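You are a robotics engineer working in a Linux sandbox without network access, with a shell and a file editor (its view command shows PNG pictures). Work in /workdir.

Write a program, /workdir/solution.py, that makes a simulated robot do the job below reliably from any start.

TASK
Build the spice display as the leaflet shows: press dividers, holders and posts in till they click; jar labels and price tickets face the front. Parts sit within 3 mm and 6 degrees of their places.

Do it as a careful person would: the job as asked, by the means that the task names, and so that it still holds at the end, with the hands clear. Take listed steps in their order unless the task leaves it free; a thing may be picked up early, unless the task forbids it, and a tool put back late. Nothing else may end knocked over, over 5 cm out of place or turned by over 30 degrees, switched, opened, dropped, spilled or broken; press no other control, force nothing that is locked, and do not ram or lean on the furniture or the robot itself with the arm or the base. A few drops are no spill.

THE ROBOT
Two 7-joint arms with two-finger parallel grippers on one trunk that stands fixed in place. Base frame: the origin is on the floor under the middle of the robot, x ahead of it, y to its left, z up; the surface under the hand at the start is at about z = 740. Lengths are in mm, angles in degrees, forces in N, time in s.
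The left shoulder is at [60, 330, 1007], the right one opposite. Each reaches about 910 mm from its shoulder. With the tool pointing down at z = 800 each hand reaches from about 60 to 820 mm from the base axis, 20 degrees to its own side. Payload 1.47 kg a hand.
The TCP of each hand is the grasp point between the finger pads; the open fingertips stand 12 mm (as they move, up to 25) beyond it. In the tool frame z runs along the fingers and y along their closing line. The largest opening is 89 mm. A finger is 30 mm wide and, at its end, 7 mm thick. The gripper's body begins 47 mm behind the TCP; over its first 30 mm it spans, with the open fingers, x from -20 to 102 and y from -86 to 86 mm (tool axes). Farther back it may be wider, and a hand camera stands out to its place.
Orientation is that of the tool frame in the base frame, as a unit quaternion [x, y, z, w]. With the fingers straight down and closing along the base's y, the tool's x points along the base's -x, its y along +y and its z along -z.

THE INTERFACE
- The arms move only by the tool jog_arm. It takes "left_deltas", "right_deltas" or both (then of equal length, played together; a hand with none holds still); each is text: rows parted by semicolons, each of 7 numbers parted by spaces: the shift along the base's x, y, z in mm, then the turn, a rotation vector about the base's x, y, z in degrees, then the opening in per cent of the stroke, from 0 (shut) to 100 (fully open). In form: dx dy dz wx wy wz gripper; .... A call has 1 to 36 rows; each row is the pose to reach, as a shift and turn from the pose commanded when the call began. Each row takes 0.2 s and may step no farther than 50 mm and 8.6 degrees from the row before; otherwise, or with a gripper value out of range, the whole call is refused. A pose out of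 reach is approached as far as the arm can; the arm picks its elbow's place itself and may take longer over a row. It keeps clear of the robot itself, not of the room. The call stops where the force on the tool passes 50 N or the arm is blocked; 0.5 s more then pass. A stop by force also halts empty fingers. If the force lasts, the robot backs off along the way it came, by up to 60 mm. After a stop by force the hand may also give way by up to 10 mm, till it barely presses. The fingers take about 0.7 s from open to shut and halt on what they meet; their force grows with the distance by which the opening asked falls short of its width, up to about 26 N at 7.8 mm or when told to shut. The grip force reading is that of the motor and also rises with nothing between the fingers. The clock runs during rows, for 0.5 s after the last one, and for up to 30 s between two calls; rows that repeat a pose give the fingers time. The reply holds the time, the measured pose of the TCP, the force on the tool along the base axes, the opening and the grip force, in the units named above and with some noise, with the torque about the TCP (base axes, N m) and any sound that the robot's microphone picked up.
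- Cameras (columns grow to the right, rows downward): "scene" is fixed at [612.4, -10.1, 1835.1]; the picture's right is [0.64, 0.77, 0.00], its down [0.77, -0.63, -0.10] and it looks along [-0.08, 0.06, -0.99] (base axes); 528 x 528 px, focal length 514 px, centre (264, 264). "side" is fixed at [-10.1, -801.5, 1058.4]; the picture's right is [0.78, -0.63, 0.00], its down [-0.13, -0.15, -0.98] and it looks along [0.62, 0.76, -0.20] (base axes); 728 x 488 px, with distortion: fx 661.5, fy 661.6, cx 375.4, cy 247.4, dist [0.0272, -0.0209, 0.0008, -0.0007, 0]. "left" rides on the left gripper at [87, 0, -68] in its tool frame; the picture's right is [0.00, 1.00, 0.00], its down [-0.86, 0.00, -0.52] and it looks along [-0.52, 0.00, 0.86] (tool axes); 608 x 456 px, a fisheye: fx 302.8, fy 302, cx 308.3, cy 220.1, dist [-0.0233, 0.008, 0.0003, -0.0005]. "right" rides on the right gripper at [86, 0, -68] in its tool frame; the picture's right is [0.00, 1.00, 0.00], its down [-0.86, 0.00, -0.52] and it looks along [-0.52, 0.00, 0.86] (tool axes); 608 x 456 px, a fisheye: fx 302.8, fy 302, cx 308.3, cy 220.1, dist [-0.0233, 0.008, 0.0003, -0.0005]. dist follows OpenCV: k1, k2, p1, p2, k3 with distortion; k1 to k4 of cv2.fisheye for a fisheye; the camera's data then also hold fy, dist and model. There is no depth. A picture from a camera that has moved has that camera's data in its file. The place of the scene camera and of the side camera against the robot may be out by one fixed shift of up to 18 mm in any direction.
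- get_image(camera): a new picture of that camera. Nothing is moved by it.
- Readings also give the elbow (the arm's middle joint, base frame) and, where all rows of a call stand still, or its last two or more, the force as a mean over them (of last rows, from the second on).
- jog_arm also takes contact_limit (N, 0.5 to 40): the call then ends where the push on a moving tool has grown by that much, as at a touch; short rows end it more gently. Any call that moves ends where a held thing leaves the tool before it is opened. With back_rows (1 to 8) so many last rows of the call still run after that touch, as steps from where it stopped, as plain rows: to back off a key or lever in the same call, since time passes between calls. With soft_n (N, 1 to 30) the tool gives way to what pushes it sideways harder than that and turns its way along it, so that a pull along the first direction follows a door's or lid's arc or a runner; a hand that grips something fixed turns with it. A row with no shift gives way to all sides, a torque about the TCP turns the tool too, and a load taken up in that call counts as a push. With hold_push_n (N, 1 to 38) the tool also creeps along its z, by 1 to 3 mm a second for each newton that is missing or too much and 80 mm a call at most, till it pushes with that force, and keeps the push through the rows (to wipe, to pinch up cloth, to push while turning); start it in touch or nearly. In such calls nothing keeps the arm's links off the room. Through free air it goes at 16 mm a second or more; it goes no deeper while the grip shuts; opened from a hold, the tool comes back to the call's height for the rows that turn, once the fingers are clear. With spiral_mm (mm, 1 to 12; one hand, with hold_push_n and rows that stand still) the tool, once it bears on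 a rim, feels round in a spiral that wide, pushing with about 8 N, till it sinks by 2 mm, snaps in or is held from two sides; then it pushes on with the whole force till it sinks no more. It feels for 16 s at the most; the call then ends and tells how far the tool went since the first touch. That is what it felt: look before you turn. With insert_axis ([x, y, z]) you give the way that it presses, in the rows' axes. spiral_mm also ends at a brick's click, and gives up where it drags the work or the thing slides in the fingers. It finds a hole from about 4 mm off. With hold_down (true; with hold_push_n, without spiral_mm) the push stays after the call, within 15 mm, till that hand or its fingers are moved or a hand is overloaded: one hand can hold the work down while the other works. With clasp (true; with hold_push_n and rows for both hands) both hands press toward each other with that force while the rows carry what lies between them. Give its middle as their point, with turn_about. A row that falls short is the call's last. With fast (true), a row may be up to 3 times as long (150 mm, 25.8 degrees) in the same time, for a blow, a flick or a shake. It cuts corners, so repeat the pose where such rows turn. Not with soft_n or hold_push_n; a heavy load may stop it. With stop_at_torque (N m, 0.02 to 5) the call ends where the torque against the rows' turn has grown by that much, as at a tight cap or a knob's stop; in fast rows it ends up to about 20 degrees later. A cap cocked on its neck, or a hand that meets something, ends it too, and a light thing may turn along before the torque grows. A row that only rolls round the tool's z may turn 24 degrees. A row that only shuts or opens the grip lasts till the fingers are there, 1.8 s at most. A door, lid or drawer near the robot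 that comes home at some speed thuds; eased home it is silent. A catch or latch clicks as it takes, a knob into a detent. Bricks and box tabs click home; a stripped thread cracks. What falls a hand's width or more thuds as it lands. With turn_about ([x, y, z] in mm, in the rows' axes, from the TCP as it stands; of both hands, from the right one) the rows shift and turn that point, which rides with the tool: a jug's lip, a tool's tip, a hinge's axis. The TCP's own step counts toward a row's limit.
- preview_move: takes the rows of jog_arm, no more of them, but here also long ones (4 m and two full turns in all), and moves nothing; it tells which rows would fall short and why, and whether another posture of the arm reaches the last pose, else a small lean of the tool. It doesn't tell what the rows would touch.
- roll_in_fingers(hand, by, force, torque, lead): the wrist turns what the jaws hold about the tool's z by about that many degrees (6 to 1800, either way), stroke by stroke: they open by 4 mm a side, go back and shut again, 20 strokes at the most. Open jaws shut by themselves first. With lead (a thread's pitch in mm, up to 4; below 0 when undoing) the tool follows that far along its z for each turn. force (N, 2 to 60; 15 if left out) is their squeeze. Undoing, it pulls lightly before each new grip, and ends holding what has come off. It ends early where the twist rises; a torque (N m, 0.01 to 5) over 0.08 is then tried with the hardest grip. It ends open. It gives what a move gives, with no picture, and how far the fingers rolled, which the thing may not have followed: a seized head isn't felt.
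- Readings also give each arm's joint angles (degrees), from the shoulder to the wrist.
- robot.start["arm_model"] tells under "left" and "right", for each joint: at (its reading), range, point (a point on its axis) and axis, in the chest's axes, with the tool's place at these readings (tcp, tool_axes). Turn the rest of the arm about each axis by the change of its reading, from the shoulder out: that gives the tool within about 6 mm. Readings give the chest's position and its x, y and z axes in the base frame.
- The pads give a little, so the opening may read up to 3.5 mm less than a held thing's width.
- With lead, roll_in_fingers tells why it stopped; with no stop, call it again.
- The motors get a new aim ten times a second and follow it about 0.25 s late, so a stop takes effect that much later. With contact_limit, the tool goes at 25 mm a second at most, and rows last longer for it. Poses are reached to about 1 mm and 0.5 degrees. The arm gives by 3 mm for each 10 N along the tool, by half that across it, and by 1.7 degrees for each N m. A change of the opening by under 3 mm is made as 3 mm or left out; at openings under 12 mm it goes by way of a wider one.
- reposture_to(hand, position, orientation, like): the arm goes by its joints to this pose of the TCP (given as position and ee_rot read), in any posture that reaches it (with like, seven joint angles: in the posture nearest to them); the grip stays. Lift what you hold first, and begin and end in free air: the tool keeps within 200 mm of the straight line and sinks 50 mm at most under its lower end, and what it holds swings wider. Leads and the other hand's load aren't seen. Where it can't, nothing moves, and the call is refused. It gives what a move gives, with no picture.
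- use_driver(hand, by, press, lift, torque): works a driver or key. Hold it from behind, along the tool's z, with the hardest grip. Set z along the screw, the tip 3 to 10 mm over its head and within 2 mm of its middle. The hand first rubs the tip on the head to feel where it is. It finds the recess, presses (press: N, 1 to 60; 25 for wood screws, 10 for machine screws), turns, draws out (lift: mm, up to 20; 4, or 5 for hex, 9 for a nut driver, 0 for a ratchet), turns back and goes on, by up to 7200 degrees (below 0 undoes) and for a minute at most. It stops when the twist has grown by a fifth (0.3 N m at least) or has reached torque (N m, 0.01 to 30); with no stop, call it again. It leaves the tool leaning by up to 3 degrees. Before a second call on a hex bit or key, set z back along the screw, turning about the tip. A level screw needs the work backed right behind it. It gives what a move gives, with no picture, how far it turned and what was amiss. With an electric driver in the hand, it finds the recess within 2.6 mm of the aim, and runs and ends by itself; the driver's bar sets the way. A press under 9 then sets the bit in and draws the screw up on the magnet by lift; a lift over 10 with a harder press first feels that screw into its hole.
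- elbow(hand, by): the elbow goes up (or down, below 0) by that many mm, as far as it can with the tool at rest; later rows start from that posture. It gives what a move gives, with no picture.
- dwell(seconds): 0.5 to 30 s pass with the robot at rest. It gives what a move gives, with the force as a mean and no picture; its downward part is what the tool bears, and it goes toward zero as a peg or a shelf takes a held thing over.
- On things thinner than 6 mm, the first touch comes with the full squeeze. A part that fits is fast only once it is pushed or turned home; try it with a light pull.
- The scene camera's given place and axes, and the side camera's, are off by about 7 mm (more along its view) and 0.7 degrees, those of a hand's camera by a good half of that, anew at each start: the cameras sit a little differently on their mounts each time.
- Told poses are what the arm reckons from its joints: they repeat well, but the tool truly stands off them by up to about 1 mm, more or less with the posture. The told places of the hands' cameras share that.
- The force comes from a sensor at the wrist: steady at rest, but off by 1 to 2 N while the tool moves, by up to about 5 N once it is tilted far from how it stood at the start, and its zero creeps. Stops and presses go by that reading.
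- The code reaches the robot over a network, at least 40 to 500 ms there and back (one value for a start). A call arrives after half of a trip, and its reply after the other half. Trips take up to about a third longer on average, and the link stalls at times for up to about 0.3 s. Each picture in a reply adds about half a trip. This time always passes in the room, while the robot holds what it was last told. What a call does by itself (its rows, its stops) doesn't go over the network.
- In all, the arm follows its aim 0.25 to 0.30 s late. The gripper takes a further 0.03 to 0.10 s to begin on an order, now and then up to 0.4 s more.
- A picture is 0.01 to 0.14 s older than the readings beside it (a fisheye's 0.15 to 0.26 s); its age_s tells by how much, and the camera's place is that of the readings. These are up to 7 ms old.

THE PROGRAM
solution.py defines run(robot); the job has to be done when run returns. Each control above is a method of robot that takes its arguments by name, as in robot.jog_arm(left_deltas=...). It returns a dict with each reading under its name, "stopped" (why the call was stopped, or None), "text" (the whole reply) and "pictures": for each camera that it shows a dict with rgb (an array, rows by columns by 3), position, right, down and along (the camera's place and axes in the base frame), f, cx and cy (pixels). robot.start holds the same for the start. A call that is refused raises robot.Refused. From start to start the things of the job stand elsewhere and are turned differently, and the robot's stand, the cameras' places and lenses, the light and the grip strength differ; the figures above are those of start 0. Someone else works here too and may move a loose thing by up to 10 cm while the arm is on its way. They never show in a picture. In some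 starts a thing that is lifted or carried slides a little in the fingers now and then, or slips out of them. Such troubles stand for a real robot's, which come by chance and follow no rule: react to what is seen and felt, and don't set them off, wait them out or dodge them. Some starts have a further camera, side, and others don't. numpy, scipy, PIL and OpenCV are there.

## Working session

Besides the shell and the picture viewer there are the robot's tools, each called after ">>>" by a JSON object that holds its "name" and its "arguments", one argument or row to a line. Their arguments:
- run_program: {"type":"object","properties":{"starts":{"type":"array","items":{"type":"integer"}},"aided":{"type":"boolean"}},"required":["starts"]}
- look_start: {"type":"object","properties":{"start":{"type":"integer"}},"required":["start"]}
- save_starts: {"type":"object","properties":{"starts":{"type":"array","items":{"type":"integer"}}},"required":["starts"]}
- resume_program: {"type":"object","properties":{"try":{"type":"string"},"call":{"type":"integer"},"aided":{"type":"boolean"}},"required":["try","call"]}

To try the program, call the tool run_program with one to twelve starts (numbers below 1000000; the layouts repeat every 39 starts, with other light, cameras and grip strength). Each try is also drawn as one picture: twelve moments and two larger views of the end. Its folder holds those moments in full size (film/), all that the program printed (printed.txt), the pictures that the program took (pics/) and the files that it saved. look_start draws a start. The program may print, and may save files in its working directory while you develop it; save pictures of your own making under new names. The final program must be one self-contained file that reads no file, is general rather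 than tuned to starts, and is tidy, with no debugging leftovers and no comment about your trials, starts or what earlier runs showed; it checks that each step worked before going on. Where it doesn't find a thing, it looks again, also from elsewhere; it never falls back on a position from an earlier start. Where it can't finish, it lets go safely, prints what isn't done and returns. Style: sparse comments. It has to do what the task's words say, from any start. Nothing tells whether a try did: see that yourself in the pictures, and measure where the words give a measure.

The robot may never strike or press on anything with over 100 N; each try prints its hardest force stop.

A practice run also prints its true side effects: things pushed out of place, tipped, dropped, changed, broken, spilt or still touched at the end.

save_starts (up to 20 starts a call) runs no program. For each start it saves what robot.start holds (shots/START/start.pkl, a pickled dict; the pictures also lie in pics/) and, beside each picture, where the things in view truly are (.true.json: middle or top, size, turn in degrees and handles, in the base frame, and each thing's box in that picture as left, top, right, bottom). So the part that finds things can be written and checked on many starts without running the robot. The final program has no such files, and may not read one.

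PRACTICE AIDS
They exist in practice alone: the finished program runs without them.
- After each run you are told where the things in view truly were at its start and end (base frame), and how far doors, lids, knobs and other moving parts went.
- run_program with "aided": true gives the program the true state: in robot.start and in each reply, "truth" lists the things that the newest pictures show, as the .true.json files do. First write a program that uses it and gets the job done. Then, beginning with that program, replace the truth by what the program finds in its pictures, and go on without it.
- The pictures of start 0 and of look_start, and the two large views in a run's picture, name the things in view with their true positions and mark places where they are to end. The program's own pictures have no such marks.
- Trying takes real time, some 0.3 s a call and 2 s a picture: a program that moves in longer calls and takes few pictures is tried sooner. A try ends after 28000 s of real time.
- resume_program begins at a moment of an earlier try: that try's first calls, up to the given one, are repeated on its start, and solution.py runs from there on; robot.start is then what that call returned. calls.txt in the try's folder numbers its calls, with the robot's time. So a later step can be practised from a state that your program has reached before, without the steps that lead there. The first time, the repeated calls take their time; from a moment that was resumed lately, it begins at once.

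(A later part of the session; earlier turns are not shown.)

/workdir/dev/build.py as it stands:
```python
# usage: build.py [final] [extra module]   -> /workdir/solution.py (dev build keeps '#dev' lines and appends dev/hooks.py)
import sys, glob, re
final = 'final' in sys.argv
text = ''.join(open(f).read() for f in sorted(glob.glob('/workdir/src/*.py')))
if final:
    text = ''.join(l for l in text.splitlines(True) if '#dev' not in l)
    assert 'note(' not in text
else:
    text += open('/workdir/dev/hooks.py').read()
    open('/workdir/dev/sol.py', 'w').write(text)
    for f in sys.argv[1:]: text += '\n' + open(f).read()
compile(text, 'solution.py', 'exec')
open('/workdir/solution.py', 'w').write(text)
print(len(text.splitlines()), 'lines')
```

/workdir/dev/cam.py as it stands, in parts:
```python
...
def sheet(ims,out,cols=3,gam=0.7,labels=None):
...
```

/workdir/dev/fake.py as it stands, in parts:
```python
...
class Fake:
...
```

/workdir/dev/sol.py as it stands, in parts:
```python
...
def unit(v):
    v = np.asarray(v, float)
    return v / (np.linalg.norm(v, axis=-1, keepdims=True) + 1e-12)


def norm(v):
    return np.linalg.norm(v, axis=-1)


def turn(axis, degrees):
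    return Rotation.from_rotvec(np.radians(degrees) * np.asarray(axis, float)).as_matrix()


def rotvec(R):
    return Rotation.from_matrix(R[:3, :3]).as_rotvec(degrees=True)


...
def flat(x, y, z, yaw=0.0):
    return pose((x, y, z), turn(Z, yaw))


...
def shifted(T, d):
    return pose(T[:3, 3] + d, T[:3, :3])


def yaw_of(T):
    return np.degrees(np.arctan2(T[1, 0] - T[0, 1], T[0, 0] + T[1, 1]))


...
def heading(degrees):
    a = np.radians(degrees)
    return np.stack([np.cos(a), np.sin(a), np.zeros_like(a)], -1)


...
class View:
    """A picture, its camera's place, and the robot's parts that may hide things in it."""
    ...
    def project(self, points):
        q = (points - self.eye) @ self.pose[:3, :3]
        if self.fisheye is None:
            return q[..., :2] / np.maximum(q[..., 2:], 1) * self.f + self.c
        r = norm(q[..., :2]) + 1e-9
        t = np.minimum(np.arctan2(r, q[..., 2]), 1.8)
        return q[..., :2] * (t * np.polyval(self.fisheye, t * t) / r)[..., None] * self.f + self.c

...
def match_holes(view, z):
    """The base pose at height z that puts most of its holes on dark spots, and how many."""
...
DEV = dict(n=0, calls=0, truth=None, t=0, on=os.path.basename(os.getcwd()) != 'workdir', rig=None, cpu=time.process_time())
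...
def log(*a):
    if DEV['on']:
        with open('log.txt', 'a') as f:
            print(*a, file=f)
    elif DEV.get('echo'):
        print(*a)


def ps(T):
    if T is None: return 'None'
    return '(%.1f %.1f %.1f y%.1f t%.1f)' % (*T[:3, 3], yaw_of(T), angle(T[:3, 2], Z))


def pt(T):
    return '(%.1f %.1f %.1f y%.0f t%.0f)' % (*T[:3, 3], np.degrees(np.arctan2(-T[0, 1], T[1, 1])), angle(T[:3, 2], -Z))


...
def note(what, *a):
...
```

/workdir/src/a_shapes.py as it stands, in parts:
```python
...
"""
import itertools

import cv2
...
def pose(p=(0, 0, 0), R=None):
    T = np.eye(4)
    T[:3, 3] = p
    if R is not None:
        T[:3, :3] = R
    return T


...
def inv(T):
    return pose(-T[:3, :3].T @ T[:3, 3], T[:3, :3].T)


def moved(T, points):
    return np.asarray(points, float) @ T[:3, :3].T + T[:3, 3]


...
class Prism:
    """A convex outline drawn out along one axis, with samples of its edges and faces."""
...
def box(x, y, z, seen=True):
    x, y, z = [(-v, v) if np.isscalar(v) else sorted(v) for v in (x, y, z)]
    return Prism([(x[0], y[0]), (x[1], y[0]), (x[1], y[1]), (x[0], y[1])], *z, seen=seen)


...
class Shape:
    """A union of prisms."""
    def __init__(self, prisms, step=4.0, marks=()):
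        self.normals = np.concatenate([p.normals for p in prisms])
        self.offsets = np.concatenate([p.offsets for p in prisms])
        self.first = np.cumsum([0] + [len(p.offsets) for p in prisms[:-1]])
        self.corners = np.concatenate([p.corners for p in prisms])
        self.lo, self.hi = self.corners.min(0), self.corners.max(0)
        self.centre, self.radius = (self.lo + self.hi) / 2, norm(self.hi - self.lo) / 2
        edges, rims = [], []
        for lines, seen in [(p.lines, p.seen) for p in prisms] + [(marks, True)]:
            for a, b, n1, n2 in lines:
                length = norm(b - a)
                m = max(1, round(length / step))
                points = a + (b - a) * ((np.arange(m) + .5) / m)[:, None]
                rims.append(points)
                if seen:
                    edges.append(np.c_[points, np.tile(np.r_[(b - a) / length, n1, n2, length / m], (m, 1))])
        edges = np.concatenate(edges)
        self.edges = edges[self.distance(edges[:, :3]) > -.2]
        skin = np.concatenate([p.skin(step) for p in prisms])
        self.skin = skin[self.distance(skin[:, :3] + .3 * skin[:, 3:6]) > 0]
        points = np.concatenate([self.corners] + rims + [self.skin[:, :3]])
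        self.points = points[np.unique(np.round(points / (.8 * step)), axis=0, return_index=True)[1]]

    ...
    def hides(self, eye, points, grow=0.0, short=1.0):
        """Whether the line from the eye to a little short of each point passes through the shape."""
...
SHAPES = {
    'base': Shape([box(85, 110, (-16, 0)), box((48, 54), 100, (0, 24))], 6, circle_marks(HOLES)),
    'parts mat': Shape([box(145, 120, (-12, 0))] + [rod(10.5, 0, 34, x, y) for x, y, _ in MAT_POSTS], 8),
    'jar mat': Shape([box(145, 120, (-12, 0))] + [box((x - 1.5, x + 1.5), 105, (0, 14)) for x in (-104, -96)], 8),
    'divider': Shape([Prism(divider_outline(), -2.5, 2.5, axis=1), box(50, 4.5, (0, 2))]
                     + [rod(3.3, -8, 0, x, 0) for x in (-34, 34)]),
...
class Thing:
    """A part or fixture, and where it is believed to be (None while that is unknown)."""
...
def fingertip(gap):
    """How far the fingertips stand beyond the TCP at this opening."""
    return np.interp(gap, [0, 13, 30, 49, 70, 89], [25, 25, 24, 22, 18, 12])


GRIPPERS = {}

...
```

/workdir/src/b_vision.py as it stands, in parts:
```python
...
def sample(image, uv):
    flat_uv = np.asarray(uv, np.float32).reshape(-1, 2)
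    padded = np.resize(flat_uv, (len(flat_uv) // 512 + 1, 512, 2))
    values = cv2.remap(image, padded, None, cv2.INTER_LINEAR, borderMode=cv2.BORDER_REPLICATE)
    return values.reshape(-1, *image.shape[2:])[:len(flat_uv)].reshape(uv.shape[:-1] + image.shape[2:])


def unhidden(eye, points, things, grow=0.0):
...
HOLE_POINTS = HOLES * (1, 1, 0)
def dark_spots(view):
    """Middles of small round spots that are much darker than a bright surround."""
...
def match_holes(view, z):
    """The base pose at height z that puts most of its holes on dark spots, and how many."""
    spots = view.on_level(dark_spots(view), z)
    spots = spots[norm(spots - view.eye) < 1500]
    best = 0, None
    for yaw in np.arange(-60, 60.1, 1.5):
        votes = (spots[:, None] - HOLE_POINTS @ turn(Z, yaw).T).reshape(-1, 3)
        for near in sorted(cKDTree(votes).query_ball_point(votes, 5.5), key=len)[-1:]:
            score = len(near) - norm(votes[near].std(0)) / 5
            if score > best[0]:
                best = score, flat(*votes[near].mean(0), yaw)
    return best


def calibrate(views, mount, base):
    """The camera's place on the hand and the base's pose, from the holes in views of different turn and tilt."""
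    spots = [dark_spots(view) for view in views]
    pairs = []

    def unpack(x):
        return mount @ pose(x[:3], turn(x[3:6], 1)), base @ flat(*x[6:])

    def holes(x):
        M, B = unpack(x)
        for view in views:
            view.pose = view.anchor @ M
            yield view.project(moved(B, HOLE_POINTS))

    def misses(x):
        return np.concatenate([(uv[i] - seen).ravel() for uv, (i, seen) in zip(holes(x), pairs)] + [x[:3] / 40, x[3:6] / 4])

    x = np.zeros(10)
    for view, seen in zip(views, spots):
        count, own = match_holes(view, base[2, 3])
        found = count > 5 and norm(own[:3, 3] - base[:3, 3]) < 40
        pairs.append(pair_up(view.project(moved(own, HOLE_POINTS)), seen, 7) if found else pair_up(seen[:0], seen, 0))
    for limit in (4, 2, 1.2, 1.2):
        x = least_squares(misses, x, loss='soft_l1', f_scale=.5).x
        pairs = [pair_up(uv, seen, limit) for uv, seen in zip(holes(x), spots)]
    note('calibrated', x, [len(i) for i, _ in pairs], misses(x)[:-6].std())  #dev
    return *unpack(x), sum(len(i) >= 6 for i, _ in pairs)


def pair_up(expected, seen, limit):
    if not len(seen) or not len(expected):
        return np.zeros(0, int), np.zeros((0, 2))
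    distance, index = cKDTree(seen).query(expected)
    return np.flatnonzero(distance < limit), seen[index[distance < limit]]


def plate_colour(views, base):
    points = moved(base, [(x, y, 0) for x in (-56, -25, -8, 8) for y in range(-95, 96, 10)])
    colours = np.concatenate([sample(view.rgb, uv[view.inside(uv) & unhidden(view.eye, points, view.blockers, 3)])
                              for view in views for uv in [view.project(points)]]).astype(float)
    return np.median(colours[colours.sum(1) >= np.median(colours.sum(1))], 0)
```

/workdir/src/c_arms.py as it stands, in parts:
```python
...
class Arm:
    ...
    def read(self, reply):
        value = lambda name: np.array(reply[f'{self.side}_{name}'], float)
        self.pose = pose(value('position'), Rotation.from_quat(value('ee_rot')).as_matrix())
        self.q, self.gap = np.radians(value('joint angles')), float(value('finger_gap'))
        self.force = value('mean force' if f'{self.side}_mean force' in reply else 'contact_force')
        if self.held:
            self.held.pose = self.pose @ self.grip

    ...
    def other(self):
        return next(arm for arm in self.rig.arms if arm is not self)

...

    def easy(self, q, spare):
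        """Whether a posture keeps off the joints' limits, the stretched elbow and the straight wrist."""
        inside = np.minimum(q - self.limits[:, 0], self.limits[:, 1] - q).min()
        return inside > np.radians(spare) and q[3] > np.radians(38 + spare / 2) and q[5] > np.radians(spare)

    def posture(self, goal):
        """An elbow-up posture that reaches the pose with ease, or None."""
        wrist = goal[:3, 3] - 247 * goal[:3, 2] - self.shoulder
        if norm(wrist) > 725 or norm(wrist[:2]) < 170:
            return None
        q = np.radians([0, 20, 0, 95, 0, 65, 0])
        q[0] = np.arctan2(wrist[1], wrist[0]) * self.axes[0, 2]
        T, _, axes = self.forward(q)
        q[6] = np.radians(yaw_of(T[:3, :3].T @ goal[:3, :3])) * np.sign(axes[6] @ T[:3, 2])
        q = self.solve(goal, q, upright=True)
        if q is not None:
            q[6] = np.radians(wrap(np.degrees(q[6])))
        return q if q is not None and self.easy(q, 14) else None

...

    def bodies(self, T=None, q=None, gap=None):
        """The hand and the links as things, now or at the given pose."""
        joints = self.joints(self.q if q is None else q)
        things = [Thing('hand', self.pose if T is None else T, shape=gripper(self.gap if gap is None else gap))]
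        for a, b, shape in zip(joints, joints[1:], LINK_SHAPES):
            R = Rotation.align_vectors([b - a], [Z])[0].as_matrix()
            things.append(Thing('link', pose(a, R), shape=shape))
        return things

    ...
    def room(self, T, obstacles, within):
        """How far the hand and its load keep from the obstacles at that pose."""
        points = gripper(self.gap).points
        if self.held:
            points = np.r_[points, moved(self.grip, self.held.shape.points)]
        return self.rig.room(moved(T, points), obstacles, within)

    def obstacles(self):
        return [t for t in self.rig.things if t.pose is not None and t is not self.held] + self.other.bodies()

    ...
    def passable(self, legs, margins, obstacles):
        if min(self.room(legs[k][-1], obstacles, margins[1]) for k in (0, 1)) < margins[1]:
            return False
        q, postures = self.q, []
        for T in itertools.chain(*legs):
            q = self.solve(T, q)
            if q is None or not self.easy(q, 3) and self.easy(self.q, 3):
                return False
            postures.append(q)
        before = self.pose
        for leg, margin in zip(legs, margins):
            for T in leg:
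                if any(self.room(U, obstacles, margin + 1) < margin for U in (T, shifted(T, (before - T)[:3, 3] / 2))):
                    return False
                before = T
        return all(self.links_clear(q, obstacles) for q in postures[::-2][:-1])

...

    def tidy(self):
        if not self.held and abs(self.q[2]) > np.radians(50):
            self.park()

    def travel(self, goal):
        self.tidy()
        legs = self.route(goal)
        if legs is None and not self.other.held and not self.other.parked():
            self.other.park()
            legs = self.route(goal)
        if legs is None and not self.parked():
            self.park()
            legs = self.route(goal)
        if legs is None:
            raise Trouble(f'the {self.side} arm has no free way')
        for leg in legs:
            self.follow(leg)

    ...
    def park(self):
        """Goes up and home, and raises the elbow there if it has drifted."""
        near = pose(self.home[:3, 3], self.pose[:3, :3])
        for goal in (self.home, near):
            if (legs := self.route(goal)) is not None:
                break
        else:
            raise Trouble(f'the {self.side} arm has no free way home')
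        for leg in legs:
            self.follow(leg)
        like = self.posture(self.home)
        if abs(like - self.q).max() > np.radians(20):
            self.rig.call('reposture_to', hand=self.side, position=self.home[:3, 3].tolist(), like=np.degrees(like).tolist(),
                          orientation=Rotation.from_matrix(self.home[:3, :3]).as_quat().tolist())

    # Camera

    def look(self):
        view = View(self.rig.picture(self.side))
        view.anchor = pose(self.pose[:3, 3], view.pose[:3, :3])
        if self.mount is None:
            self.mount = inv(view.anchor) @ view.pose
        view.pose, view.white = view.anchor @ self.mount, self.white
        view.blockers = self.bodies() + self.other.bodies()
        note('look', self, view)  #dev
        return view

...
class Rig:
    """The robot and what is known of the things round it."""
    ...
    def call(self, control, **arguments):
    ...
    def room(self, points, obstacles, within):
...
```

```bash
cd /workdir && python3 - <<'E'
s=open('src/a_shapes.py').read()
a=s.index('GRIPPERS = {}')
s=s[:a]+'''@functools.cache
def gripper(gap, camera=True):
    """The hand in the tool frame, at a whole number of mm of opening."""
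    tip, h = fingertip(gap), gap / 2
    knee = np.interp(gap, [0, 49, 89], [-34, -44, -60])
    prisms = [box(28, 52, (-90, -46)), box(37, 52, (-160, -90)), box((-60, -33), 22, (-122, -82))]
    if camera:
        prisms += [box((76, 113), 14, (-101, -65)), Prism([(-127, 37), (-115, 37), (-88, 85), (-98, 88)], -5, 5, axis=1)]
    for s in (-1, 1):
        link = np.array([(h + 2, tip - 42), (h + 2, -46), (h + 44, knee - 22), (h + 52, knee - 8),
                         (h + 48, knee), (h + 14, tip - 42)]) * (s, 1)
        hull = cv2.convexHull(link.astype(np.float32))[:, 0]
        prisms += [box(16, (s * h, s * (h + 7)), (tip - 11, tip)),
                   box(16, (s * h, s * (h + 13)), (tip - 42, tip - 11)), Prism(hull, -15, 15, axis=0)]
    return Shape(prisms, 5)
'''
s=s.replace("import itertools\n","import functools\nimport itertools\n")
s=s.replace("        self.corners = np.concatenate([p.corners for p in prisms])\n","        self.corners = np.concatenate([p.corners for p in prisms])\n        self.prisms = prisms\n")
open('src/a_shapes.py','w').write(s)
s=open('src/c_arms.py').read()
s=s.replace('''    def easy(self, q, spare):
        """Whether a posture keeps off the joints' limits, the stretched elbow and the straight wrist."""
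        inside = np.minimum(q - self.limits[:, 0], self.limits[:, 1] - q).min()
        return inside > np.radians(spare) and q[3] > np.radians(38 + spare / 2) and q[5] > np.radians(spare)
''','''    def slack(self, q):
        """Degrees to spare from the joints' limits, the stretched elbow and the straight wrist."""
        inside = np.minimum(q - self.limits[:, 0], self.limits[:, 1] - q).min()
        return min(np.degrees(inside), 2 * (np.degrees(q[3]) - 38), np.degrees(q[5]))
''')
s=s.replace("self.easy(q, 14) else","self.slack(q) > 14 else")
s=s.replace('''        q, postures = self.q, []
''','''        q, postures, least = self.q, [], min(5, self.slack(self.q) - .5)
''')
s=s.replace("if q is None or not self.easy(q, 3) and self.easy(self.q, 3):","if q is None or self.slack(q) < least:")
s=s.replace('''    def bodies(self, T=None, q=None, gap=None):
        """The hand and the links as things, now or at the given pose."""
        joints = self.joints(self.q if q is None else q)
        things = [Thing('hand', self.pose if T is None else T, shape=gripper(self.gap if gap is None else gap))]
''','''    def bodies(self, camera=True):
        """The hand and the links as things."""
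        joints = self.joints(self.q)
        things = [Thing('hand', self.pose, shape=gripper(round(self.gap), camera))]
''')
s=s.replace("points = gripper(self.gap).points","points = gripper(round(self.gap), True).points")
s=s.replace("view.blockers = self.bodies() + self.other.bodies()","view.blockers = self.bodies(camera=False) + self.other.bodies()")
a=s.index("    def tidy(self):"); b=s.index("    def travel(self")
s=s[:a]+'''    def straighten(self):
        """Brings the elbow back over the arm's line; the tool may sway, so this needs free air."""
        like = self.posture(self.pose)
        if like is not None and abs(like - self.q).max() > np.radians(20):
            self.rig.call('reposture_to', hand=self.side, position=self.pose[:3, 3].tolist(), like=np.degrees(like).tolist(),
                          orientation=Rotation.from_matrix(self.pose[:3, :3]).as_quat().tolist())

    def tidy(self):
        if self.held or abs(self.q[2]) < np.radians(45):
            return
        like = self.posture(self.pose)
        if like is None or abs(like - self.q).max() > np.radians(80) or self.room(self.pose, self.obstacles(), 60) < 60:
            self.park()
        else:
            self.straighten()

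'''+s[b:]
a=s.index("        like = self.posture(self.home)"); b=s.index("    # Camera")
s=s[:a]+"        self.straighten()\n\n"+s[b:]
s=s.replace('"""Goes up and home, and raises the elbow there if it has drifted."""\n        ','')
open('src/c_arms.py','w').write(s)
E
python3 dev/build.py dev/x_survey.py; cat > dev/off.py <<'E'
# offline helpers: load recorded views, overlays
import sys, glob, json; sys.path.insert(0,'/workdir/dev')
from fake import *
from cam import sheet
_rig=Rig(Fake(0))
def load1(f):
    d=pickle.load(open(f,'rb')); v=View.__new__(View); v.__dict__.update(d); v.rgb=cv2.imdecode(d['jpg'],1); v.maps={}; v.blockers=[]
    for a,(T,q,gap,_) in zip(_rig.arms,d['arms']):
        a.pose,a.q,a.gap=T,q,gap; v.blockers+=a.bodies(camera=a.side!=d['name'])
    return v
def load(run,ids=None):
    fs=sorted(glob.glob(f'/workdir/runs/{run}/v[0-9]*.pkl'))
    return [load1(f) for f in (fs if ids is None else [fs[i] for i in ids])]
def things_of(v):
    out=[]
    for k,c,T,p in v.things:
        if k in SHAPES: t=Thing(k,T,c); t.placed=p; out.append(t)
    return out
def draw(v,things,scale=2,crop=None,flip=True):
    im=cv2.resize(v.rgb,None,fx=scale,fy=scale,interpolation=cv2.INTER_CUBIC)
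    for t in things:
        if t.pose is None: continue
        E=t.shape.edges; T=inv(t.pose); eye=moved(T,v.eye); w=eye-E[:,:3]
        f1,f2=(E[:,6:9]*w).sum(1)>0,(E[:,9:12]*w).sum(1)>0; c=(E[:,6:9]*E[:,9:12]).sum(1)
        k=(f1!=f2)|(f1&f2&((c<.8)|(c>.9999))); P=E[k,:3]; P=P[~t.shape.hides(eye,P,-.15)]
        for u in v.project(moved(t.pose,P)): cv2.circle(im,tuple(np.round(((u+.5)*scale-.5)*4).astype(int)),2,(255,0,255),-1,cv2.LINE_AA,2)
    if crop is not None:
        c,r=crop; u=(v.project(np.asarray(c,float))+.5)*scale; im=cv2.getRectSubPix(im,(int(2*r*scale),int(2*r*scale*.8)),tuple(map(float,np.round(u))))
    return np.ascontiguousarray(im[::-1,::-1]) if flip and v.fisheye is not None else im
E
python3 - <<'E'
import sys; sys.path.insert(0,'/workdir/dev')
from off import *
DEV['echo']=True
V=load('009_start37'); R=[v for v in V if v.name=='right'][:5]
for v in R: c,B=match_holes(v,757); print(v.id,round(c,1),ps(B))
print([pt(v.arms[1][0]) for v in R])
E
grep -A12 "view 9 " runs/009_start37/log.txt | cut -c1-250
```

```text
832 lines
10 13.7 (513.1 60.2 757.0 y0.0 t0.0)
11 14.5 (517.6 63.4 757.0 y0.0 t0.0)
12 15.5 (514.2 61.5 757.0 y0.0 t0.0)
13 14.5 (517.2 56.1 757.0 y0.0 t0.0)
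14 13.5 (513.9 59.3 757.0 y0.0 t0.0)
['(459.0 -23.1 962.4 y55 t35)', '(523.2 56.1 948.6 y-39 t10)', '(553.7 67.6 936.4 y10 t2)', '(512.8 67.1 949.2 y121 t10)', '(502.1 40.1 947.0 y56 t20)']
  #47 view 9 left eye [ 527.  243. 1007.]
  #48 t100 jog l (500.4 399.3 1017.5 y180 t0) F[0.1 0.2 0.1] g88.8 q[16, -7, -23, 115, -3, 71, -7]   
  #49 t101 jog l (499.8 399.8 1017.3 y-180 t0) F[ 0.  -0.1  0.1] g88.8 q[22, -7, -29, 115, -4, 71, -6]   
  #50 t102 rep l (499.8 399.7 1017.6 y-180 t0) F[-0.1  0.1  0.2] g88.8 q[-8, -6, -1, 115, 0, 71, -9]   
  #51 t107 jog r (459.0 -23.2 962.5 y55 t35) F[-1.  -1.   0.4] g88.8 q[4, -11, 33, 140, 48, 21, 122]   
  #52 t108 jog r (459.0 -23.1 962.4 y55 t35) F[-0.9 -0.9  0.5] g88.8 q[3, -11, 34, 139, 47, 22, 123]   
  #53 view 10 right eye [ 395. -112.  968.]
  #54 t114 jog r (449.1 -15.1 954.3 y-138 t40) F[-0.8  0.8 -0.4] g88.8 q[19, 48, 30, 56, -7, 118, 0]   
  #55 t118 jog r (523.1 56.3 949.3 y-40 t10) F[0.2 0.1 0.1] g88.8 q[7, 35, 49, 84, -37, 75, -78]   
  #56 t119 jog r (523.2 56.1 948.6 y-39 t10) F[0.3 0.2 0.1] g88.8 q[7, 35, 49, 85, -37, 75, -78]   
  #57 view 11 right eye [ 449.  119. 1000.]
  #58 t122 jog r (552.7 67.4 936.2 y11 t2) F[-0.2  0.   0.2] g88.8 q[2, 46, 58, 76, -40, 77, -130]   
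  #59 t122 jog r (553.7 67.6 936.4 y10 t2) F[ 0.   0.  -0.1] g88.8 q[2, 46, 58, 76, -40, 77, -131]   
```

```bash
cd /workdir && sed -i 's|\[x\[:3\] / 40, x\[3:6\] / 4\])|[x[:3] * .1, x[3:6] * 1.5])|' src/b_vision.py && python3 dev/build.py dev/x_survey.py && cat > dev/mk9.py <<'E'
import sys; sys.path.insert(0,'/workdir/dev')
from off import *
out={}
for s in (0,2,4,10,20,21,26,31,33,36,37,9):
    V=load(f'009_start{s}'); c,B=match_holes(V[0],758); line=f'{s}'
    for h in ('left','right'):
        W=[v for v in V if v.name==h]; cal=[v for v in W if np.allclose(inv(v.anchor)@v.pose,inv(W[0].anchor)@W[0].pose)]
        M,B,n=calibrate(cal,inv(W[0].anchor)@W[0].pose,B); w=plate_colour(cal,B)
        for v in W: v.pose=v.anchor@M; v.white=w; v.cal=v in cal
        t=np.round((B[:2,3]-(18,10))/50)*50+(18,10)
        line+=f' | {h[0]} {np.round(B[:3,3]-(*t,758),1)} y{yaw_of(B):.2f} {n} {w} '+' '.join('%d'%plate_colour([v],B)[1] for v in cal)
    print(line)
    V[0].white=plate_colour([V[0]],match_holes(V[0],758)[1]); V[0].cal=False
    for v in V: del v.jpg; v.blockers=[]
    out[s]=(V,B)
pickle.dump(out,open('/workdir/dev/set9.pkl','wb'))
E
python3 dev/mk9.py; cat >> dev/off.py <<'E'
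def set9():
    D=pickle.load(open('/workdir/dev/set9.pkl','rb'))
    for V,B in D.values():
        for v in V:
            for a,(T,q,gap,_) in zip(_rig.arms,v.arms): a.pose,a.q,a.gap=T,q,gap; v.blockers+=a.bodies(camera=a.side!=v.name)
    return D
E
python3 - <<'E'
import sys; sys.path.insert(0,'/workdir/dev')
from off import *
D=set9(); ims=[]
for s in (10,20,33,2):
    V=[v for v in D[s][0] if not v.cal and v.name=='right']
    ims+=[np.clip(draw(v,[],1)*(190/v.white),0,255) for v in V[:2]+V[3:]][:3]
sheet(ims,'a',3,.8)
print(D[0][0][-1].truth[0])
E
```

```text
832 lines
0 | l [-0.1  0.1  0.5] y0.04 5 [138. 149. 145.] 158 152 141 143 134 | r [0.3 0.3 0.3] y-0.06 5 [150.  151.  140.5] 162 139 148 145 134
2 | l [-0.1 -0.2  0.3] y-0.14 4 [127. 126. 122.] 129 125 125 116 | r [0.  0.3 0.8] y-0.41 4 [160. 160. 154.] 162 167 148 147
4 | l [0.4 0.5 0.7] y-0.21 5 [171. 175. 173.] 181 179 160 156 168 | r [-0.3  0.5  0.2] y-0.13 5 [147. 168. 176.] 172 160 163 171 157
10 | l [-0.3  0.1 -0.1] y-0.14 5 [141. 145. 144.] 159 145 137 131 137 | r [-0.5  0.3  0.1] y0.25 4 [124. 132. 130.] 138 114 124 131
20 | l [0.2 0.1 0.1] y-0.09 5 [161. 168. 168.] 189 164 168 151 157 | r [ 0.2 -0.   0.1] y-0.22 5 [163. 161. 151.] 169 135 160 158 155
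21 | l [ 0.1  0.7 -0.1] y0.20 5 [156. 155. 149.] 159 153 155 141 145 | r [ 0.   0.3 -0.3] y0.02 4 [159. 158. 150.] 168 133 132 144
26 | l [0.6 0.5 0.2] y0.38 5 [149. 158. 156.] 156 167 146 151 163 | r [0.5 0.4 0.1] y-0.12 5 [182. 187. 182.] 184 183 182 205 190
31 | l [0.1 0.  0. ] y-0.05 5 [126. 132. 135.] 136 119 115 114 140 | r [-0.3  1.1  0.3] y0.09 4 [178. 178. 173.] 182 155 177 161
33 | l [-0.1  0.4 -0.2] y0.44 5 [131. 135. 128.] 137 130 127 139 136 | r [-0.2 -0.7 -0.3] y-0.34 4 [143.  147.  140.5] 149 138 150 139
36 | l [-1.1 -1.2  0.3] y0.17 5 [148. 151. 150.] 162 131 148 134 149 | r [-0.2  0.4 -0.4] y-0.32 4 [146. 149. 149.] 156 130 145 135
37 | l [-1.1  1.  -1.4] y0.36 5 [146. 150. 147.] 174 137 150 139 143 | r [ 0.4 -0.5  1.9] y-1.78 5 [154. 157. 152.] 163 146 149 153 143
9 | l [0.6 0.4 0.6] y-0.33 5 [124. 130. 127.] 127 132 119 124 136 | r [-0.3  0.5  0.6] y-0.07 3 [133. 140. 138.] 142 132 135
{'name': 'header sign', 'centre': [614.0, -290.0, 779.0], 'size': [178.0, 18.0, 55.0], 'yaw': -90.0, 'tilt': 0, 'foot_top_z': [752.0, 807.0]}
```

View /workdir/view/a.png

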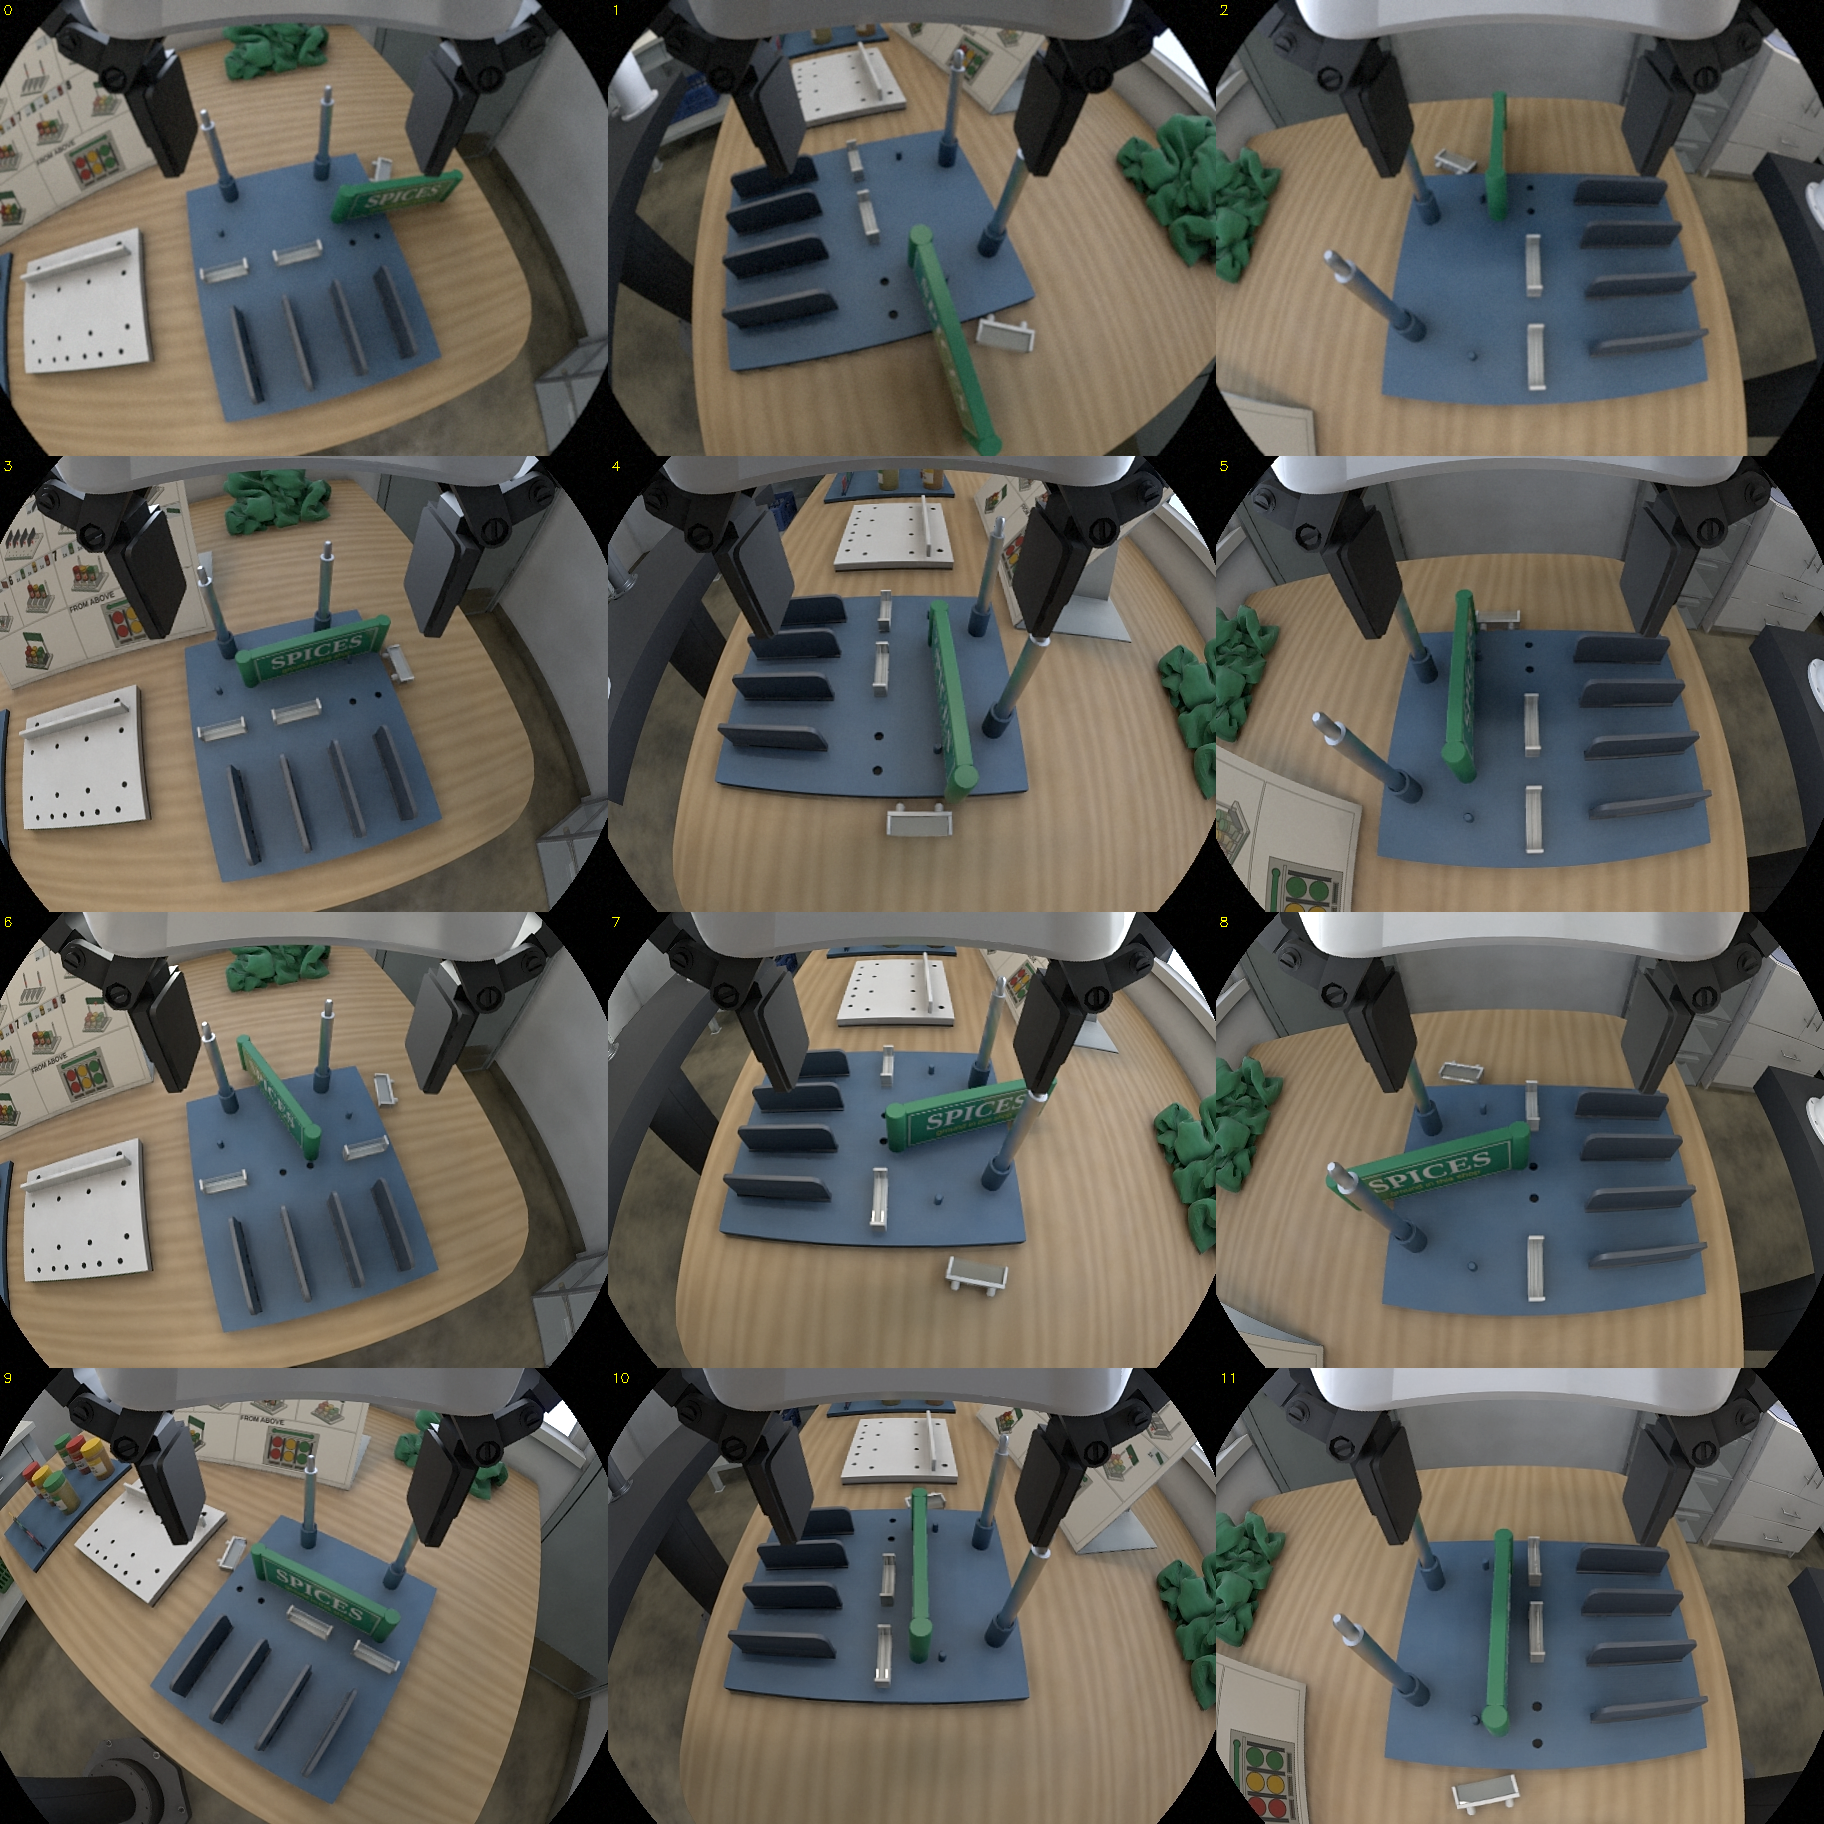

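```bash
cd /workdir
python3 - <<'E'
import sys; sys.path.insert(0,'/workdir/dev')
from off import *
D=set9()
for s,h in ((37,'right'),(37,'left'),(36,'left'),(2,'right'),(0,'right')):
    V,B=D[s]; t=np.round((B[:2,3]-(18,10))/50)*50+(18,10); B=flat(*t,758); print(s,h)
    for v in V:
        if v.name==h and v.cal:
            sp=dark_spots(v); P=moved(B,HOLE_POINTS); i,seen=pair_up(v.project(P),sp,7); T0=v.pose.copy(); f0=v.f.copy()
            def res(x):
                v.pose=pose(T0[:3,3]+x[:3],T0[:3,:3]@turn(x[3:6],1)); return (v.project(P[i])-seen).ravel()
            r=least_squares(res,np.zeros(6),loss='soft_l1',f_scale=.3); res(r.x)
            M=inv(v.anchor)@v.pose
            print('  ',len(i),np.round(r.fun.std(),2),M[:3,3].round(1),rotvec(M).round(2),pt(v.arms[h=='right'][0]),np.degrees(v.arms[h=='right'][1]).round())
E
```

```text
37 right
   14 0.07 [ -4.2 -38.9 -94.3] [0.21 0.55 0.06] (459.0 -23.1 962.4 y55 t35) [  3. -11.  34. 139.  47.  22. 123.]
   15 0.11 [ -2.6 -39.1 -93.8] [ 0.25  0.48 -0.13] (523.2 56.1 948.6 y-39 t10) [  7.  35.  49.  85. -37.  75. -78.]
   16 0.09 [ -3.  -39.2 -94.2] [0.06 0.71 0.02] (553.7 67.6 936.4 y10 t2) [   2.   46.   58.   76.  -40.   77. -131.]
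   15 0.37 [ -2.7 -38.3 -93.3] [ 0.13  0.6  -0.03] (512.8 67.1 949.2 y121 t10) [22. 27. 20. 87.  1. 66. 99.]
   14 0.26 [ -4.8 -39.  -93.2] [0.16 0.89 0.31] (502.1 40.1 947.0 y56 t20) [ 27.   9.  12. 116.   7.  36. 158.]
37 left
   14 0.09 [   1.3  -39.3 -109.7] [-0.54 -0.37  0.15] (460.3 144.9 963.6 y-43 t35) [ -3. -24.  26. 150.  53.  27. 118.]
   16 0.07 [   1.9  -39.1 -110.5] [-0.38 -0.24  0.18] (531.1 67.2 950.7 y-108 t10) [ -0.  14.  28. 104.   4.  61.  97.]
   16 0.09 [   1.2  -40.2 -110.2] [-0.54 -0.59 -0.09] (571.3 76.1 937.3 y2 t2) [ -25.   38.   68.   95.  -39.   72. -127.]
   14 0.19 [   1.6  -39.5 -111.1] [-0.38 -0.71 -0.16] (538.9 81.3 950.0 y52 t10) [ 13.  14.  20. 104. -16.  63. -88.]
   16 0.58 [   2.1  -38.3 -109.2] [-0.28 -0.69 -0.15] (509.0 80.6 948.8 y-13 t20) [   8.   -2.   22.  129.   -9.   34. -156.]
36 left
   14 0.06 [   6.6  -39.1 -108. ] [ 0.07 -0.25 -0.58] (555.2 169.3 963.3 y-36 t35) [ -3.  -6.  20. 137.  39.  20. 129.]
   16 0.08 [   5.2  -39.1 -108.7] [ 0.27 -0.15 -0.58] (636.3 100.9 951.3 y-101 t10) [ 4. 30. 19. 81.  0. 69. 99.]
   14 0.1 [   6.1  -39.3 -108.1] [ 0.09 -0.11 -0.57] (661.4 80.5 937.3 y-51 t2) [ 17.  38.   8.  70.  -4.  72. 154.]
   14 0.09 [   6.2  -39.  -107.5] [-0.16 -0.52 -0.8 ] (642.3 116.3 949.4 y59 t10) [ -7.  36.  43.  80. -35.  75. -80.]
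   14 0.06 [   6.   -38.2 -107.3] [ 0.15 -0.28 -0.61] (613.1 111.5 948.9 y-6 t20) [  -4.   14.   28.  111.  -20.   39. -149.]
2 right
   14 0.08 [   1.2  -41.3 -107.5] [-0.31  0.51 -0.23] (588.8 -105.5 964.4 y39 t35) [  4.   3.  19. 127.  28.  18. 139.]
   15 0.25 [   2.1  -41.  -107.3] [-0.36  0.42 -0.34] (672.5 -47.7 951.2 y-56 t10) [ 10.  49.  36.  55. -36.  84. -84.]
   16 0.09 [   1.6  -41.2 -107.6] [-0.35  0.57 -0.26] (665.4 -32.6 950.9 y105 t10) [ 16.  44.  13.  58.   1.  77. 100.]
   15 0.51 [  -0.9  -40.5 -106.3] [-0.01  0.92  0.07] (648.0 -56.5 949.0 y39 t20) [ 23.  22.   1.  98.   7.  41. 160.]
0 right
   14 0.08 [ -0.8 -40.9 -97.1] [ 0.43  0.12 -0.08] (496.9 -63.9 964.5 y46 t35) [ -0. -10.  32. 139.  42.  19. 130.]
   15 0.21 [ -0.4 -40.6 -97. ] [ 0.38  0.   -0.22] (573.2 5.0 950.0 y-49 t10) [  5.  36.  45.  80. -35.  76. -77.]
   16 0.07 [  0.  -40.9 -96.8] [ 0.42 -0.1  -0.25] (604.8 11.2 937.4 y1 t2) [   0.   46.   52.   72.  -37.   77. -130.]
   15 0.16 [ -0.  -40.8 -97.1] [ 0.37  0.05 -0.14] (564.8 17.3 950.7 y111 t10) [ 19.  28.  16.  85.   3.  66. 100.]
   15 0.41 [ -2.  -40.2 -96.1] [0.64 0.34 0.15] (550.2 -8.5 949.1 y46 t20) [ 26.  11.   7. 114.   6.  36. 162.]
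```

```bash
cd /workdir && python3 - <<'E'
s=open('src/b_vision.py').read()
a=s.index('def calibrate('); b=s.index('def pair_up')
s=s[:a]+'''def calibrate(sets, base):
    """Each camera's place on its hand and the base's pose, from sets of views of different turn and tilt.

    Also tells how many views of each set showed the holes.
    """
    views = [(k, view) for k, views in enumerate(sets) for view in views]
    told = [inv(views[0].anchor) @ views[0].pose for views in sets]
    rims = (HOLE_POINTS[:, None] + 5 * heading(np.arange(4) * 90)).reshape(-1, 3)
    spots, pairs = [dark_spots(view) for _, view in views], []
    weights = np.r_[np.zeros(4), np.tile([.03] * 3 + [.4] * 3, len(sets)), np.full(3 * len(views), .4)]

    def unpack(x):
        return base @ flat(*x[:4]), [M @ pose(m[:3], turn(m[3:], 1)) for M, m in zip(told, x[4:].reshape(-1, 3 * 2)[:len(sets)])]

    def holes(x):
        B, mounts = unpack(x[:4 + 6 * len(sets)])
        for (k, view), sag in zip(views, x[4 + 6 * len(sets):].reshape(-1, 3)):
            view.pose = shifted(view.anchor @ mounts[k], sag)
            yield view.project(moved(B, HOLE_POINTS))

    def paired(view, B, uv, seen, limit):
        whole = unhidden(view.eye, moved(B, rims), view.blockers + [Thing('base', B)]).reshape(-1, 4).all(1)
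        return pair_up(np.where(whole[:, None], uv, -99), seen, limit)

    def misses(x):
        return np.concatenate([(uv[i] - seen).ravel() for uv, (i, seen) in zip(holes(x), pairs)] + [x * weights])

    for (_, view), seen in zip(views, spots):
        count, own = match_holes(view, base[2, 3])
        limit = 7 * (count > 5 and norm(own[:3, 3] - base[:3, 3]) < 60)
        own = own if limit else base
        pairs.append(paired(view, own, view.project(moved(own, HOLE_POINTS)), seen, limit))
    x = np.zeros(len(weights))
    for limit in (3, 1.2, 1.0):
        x = least_squares(misses, x, loss='soft_l1', f_scale=.3).x
        B, mounts = unpack(x[:4 + 6 * len(sets)])
        pairs = [paired(view, B, uv, seen, limit) for (_, view), uv, seen in zip(views, holes(x), spots)]
    note('calibrated', x[4:4 + 6 * len(sets)], [len(i) for i, _ in pairs], misses(x).std())  #dev
    return B, mounts, [sum(len(i) >= 6 for (j, _), (i, _) in zip(views, pairs) if j == k) for k in range(len(sets))]


'''.replace("x[4:].reshape(-1, 3 * 2)[:len(sets)]","x[4:].reshape(-1, 6)")+s[b:]
s=s.replace('''    if not len(seen) or not len(expected):
''','''    if not len(seen):
''').replace("for near in sorted(cKDTree(votes).query_ball_point(votes, 5.5), key=len)[-1:]:","for near in sorted(cKDTree(votes).query_ball_point(votes, 5.5), key=len)[-1:]:")
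open('src/b_vision.py','w').write(s)
E
python3 dev/build.py; cat > dev/mk9.py <<'E'
import sys; sys.path.insert(0,'/workdir/dev')
from off import *
out={}
for s in (0,2,4,10,20,21,26,31,33,36,37,9):
    V=load(f'009_start{s}'); c,B=match_holes(V[0],758); sets=[]; t0=time.time()
    for h in ('left','right'):
        W=[v for v in V if v.name==h]; sets.append([v for v in W if np.allclose(inv(v.anchor)@v.pose,inv(W[0].anchor)@W[0].pose)])
    B,M,n=calibrate(sets,B)
    for h,cal,m in zip(('left','right'),sets,M):
        w=plate_colour(cal,B)
        for v in V:
            if v.name==h: v.pose=v.anchor@m; v.white=w; v.cal=v in cal
    t=np.round((B[:2,3]-(18,10))/50)*50+(18,10)
    print(s,np.round(B[:3,3]-(*t,758),1),f'y{yaw_of(B):.2f}',n,round(time.time()-t0,1),end=' | ')
    V[0].white=plate_colour([V[0]],match_holes(V[0],758)[1]); V[0].cal=False
    for v in V: del v.jpg; v.blockers=[]
    out[s]=(V,B)
pickle.dump(out,open('/workdir/dev/set9.pkl','wb'))
E
python3 dev/mk9.py; cat >> dev/off.py <<'E'
NAMES={'header sign':('sign',None,27.5),'lane divider':('divider',None,16),'ticket holder':('holder',None,6),'red price ticket':('ticket','red',18),'yellow price ticket':('ticket','yellow',18),'green price ticket':('ticket','green',18),
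 'chilli flake jar':('jar','red',42),'five spice jar':('jar','yellow',42),'green pepper jar':('jar','green',42)}
def true_things(truths):
    T={}
    for L in truths:
        for t in L or []: T[(t['name'],tuple(t['centre']))]=t
    out=[]
    for t in T.values():
        if t['name'] in NAMES:
            k,c,h=NAMES[t['name']]; x=Thing(k,flat(*t['centre'][:2],t['centre'][2]-h,t['yaw']+90),c); x.tilt=t['tilt']; x.mid=np.array(t['centre']); out.append(x)
    return out
def true_mats(things):
    d=[t for t in things if t.kind=='divider']; k=[t for t in things if t.kind=='ticket']
    return [Thing(n,flat(*np.mean([t.pose[:3,3] for t in L],0)[:2],752,yaw_of(L[0].pose))@flat(x,0,0)) for n,L,x in (('parts mat',d,80),('jar mat',k,100))]
E
python3 - <<'E'
import sys; sys.path.insert(0,'/workdir/dev')
from off import *
D=set9(); C={}
for s,(V,B) in D.items():
    th=true_things([v.truth for v in V]); pm,jm=true_mats(th); base=Thing('base',B); up=[t for t in th if not t.tilt]
    for v in V[1:]:
        L=np.log((cv2.GaussianBlur(v.rgb.astype(np.float32),(0,0),1)+6)/(v.white+6)).astype(np.float32)
        def add(name,P,own=None,N=None):
            ok=unhidden(v.eye,P,v.blockers+[t for t in up+[base] if t is not own],2)&(norm(P-v.eye)<400); uv=v.project(P); ok&=v.inside(uv)
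            if N is not None: ok&=(unit(v.eye-P)*N).sum(1)>.4
            l=sample(L,uv[ok]); C.setdefault(name,[]).append(np.c_[l[:,0]-l[:,1],l[:,1]-l[:,2],l.mean(1)])
        g=lambda xs,ys,z:np.array([(x,y,z) for x in xs for y in ys],float)
        add('mat',moved(jm.pose,g(range(-70,100,12),range(-100,100,12),0))); add('mat',moved(pm.pose,g((-135,-120,-90,-60,-15),range(-110,110,6),0)))
        add('base',moved(B,g((-56,-25,-8,8),range(-95,96,10),0)),base); add('wood',moved(B,np.r_[g(range(-140,-95,8),range(-150,150,10),-18),g(range(-90,60,10),(-135,135),-18)]))
        for t in up:
            K=t.shape.skin; keep={'jar':(K[:,2]>70)&((K[:,5]<.5)&(K[:,2]<81)|(norm(K[:,:2])<19)),'divider':(K[:,2]>6)&(K[:,2]<36)&(abs(K[:,0])<44),'holder':K[:,2]>3,'sign':(K[:,2]>3),'ticket':(K[:,2]>17)&(K[:,2]<34)&(abs(K[:,1])<19)}[t.kind]
            add(str(t),moved(t.pose,K[keep,:3]),t,K[keep,3:6]@t.pose[:3,:3].T)
for k,c in C.items():
    c=np.concatenate(c); print('%-14s'%k,len(c),*[np.percentile(c[:,i],[3,25,50,75,97]).round(2) for i in range(3)])
E
```

```text
819 lines
0 [0.1 0.2 0.5] y-0.16 [5, 5] 2.5 | 2 [-0.   0.1  0.7] y-0.29 [4, 4] 1.7 | 4 [0.  0.5 0.4] y-0.05 [5, 5] 2.5 | 10 [-0.4  0.1 -0.1] y-0.20 [5, 4] 1.9 | 20 [ 0.2  0.1 -0.2] y-0.19 [5, 5] 2.7 | 21 [ 0.   0.5 -0.3] y0.11 [5, 4] 1.9 | 26 [ 0.5  0.5 -0.4] y-0.07 [5, 5] 2.3 | 31 [-0.1  0.5  0.6] y-0.15 [5, 4] 1.9 | 33 [-0.1 -0.  -0.6] y0.10 [5, 4] 1.8 | 36 [-0.8 -0.7  0.2] y-0.23 [5, 4] 1.9 | 37 [-0.6  0.6 -1.1] y-0.13 [5, 5] 2.2 | 9 [0.6 0.4 0.5] y-0.18 [5, 3] 1.7 | mat            15712 [-0.31 -0.26 -0.24 -0.21 -0.16] [-0.26 -0.22 -0.21 -0.19 -0.16] [-1.47 -1.12 -0.99 -0.9  -0.76]
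base           9358 [-0.04 -0.02 -0.01  0.    0.01] [-0.03 -0.01 -0.    0.    0.01] [-0.27 -0.13 -0.06  0.    0.08]
wood           17532 [0.15 0.17 0.18 0.19 0.21] [0.23 0.27 0.28 0.3  0.33] [-0.84 -0.63 -0.55 -0.48 -0.38]
sign           13093 [-1.08 -0.79 -0.61 -0.46 -0.11] [0.05 0.18 0.25 0.31 0.44] [-2.03 -1.62 -1.23 -0.92 -0.62]
red ticket     1297 [0.12 0.55 0.91 0.99 1.06] [-0.08 -0.04 -0.02  0.    0.04] [-1.73 -1.53 -1.42 -1.3  -0.87]
red jar        5941 [0.43 0.72 0.89 0.97 1.11] [-0.09 -0.01  0.08  0.13  0.24] [-1.82 -1.25 -0.86 -0.63 -0.2 ]
yellow ticket  1308 [0.05 0.16 0.18 0.21 0.25] [0.13 0.76 1.03 1.14 1.3 ] [-1.54 -1.29 -1.13 -0.99 -0.79]
yellow jar     8462 [0.16 0.2  0.22 0.24 0.28] [0.43 0.75 1.05 1.19 1.4 ] [-1.36 -1.03 -0.47 -0.32 -0.04]
green ticket   1664 [-0.88 -0.82 -0.74 -0.38 -0.06] [0.05 0.23 0.33 0.36 0.42] [-1.84 -1.59 -1.46 -1.3  -0.8 ]
green jar      7526 [-0.66 -0.59 -0.53 -0.45 -0.32] [0.15 0.33 0.42 0.45 0.54] [-1.68 -1.28 -0.81 -0.66 -0.39]
divider        16474 [-0.31 -0.2  -0.14 -0.1  -0.06] [-0.3  -0.23 -0.17 -0.14 -0.1 ] [-2.46 -2.05 -1.74 -1.56 -1.37]
holder         11270 [-0.16 -0.09 -0.04 -0.02  0.02] [-0.15 -0.07 -0.03 -0.    0.03] [-1.15 -0.77 -0.59 -0.4  -0.19]
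```

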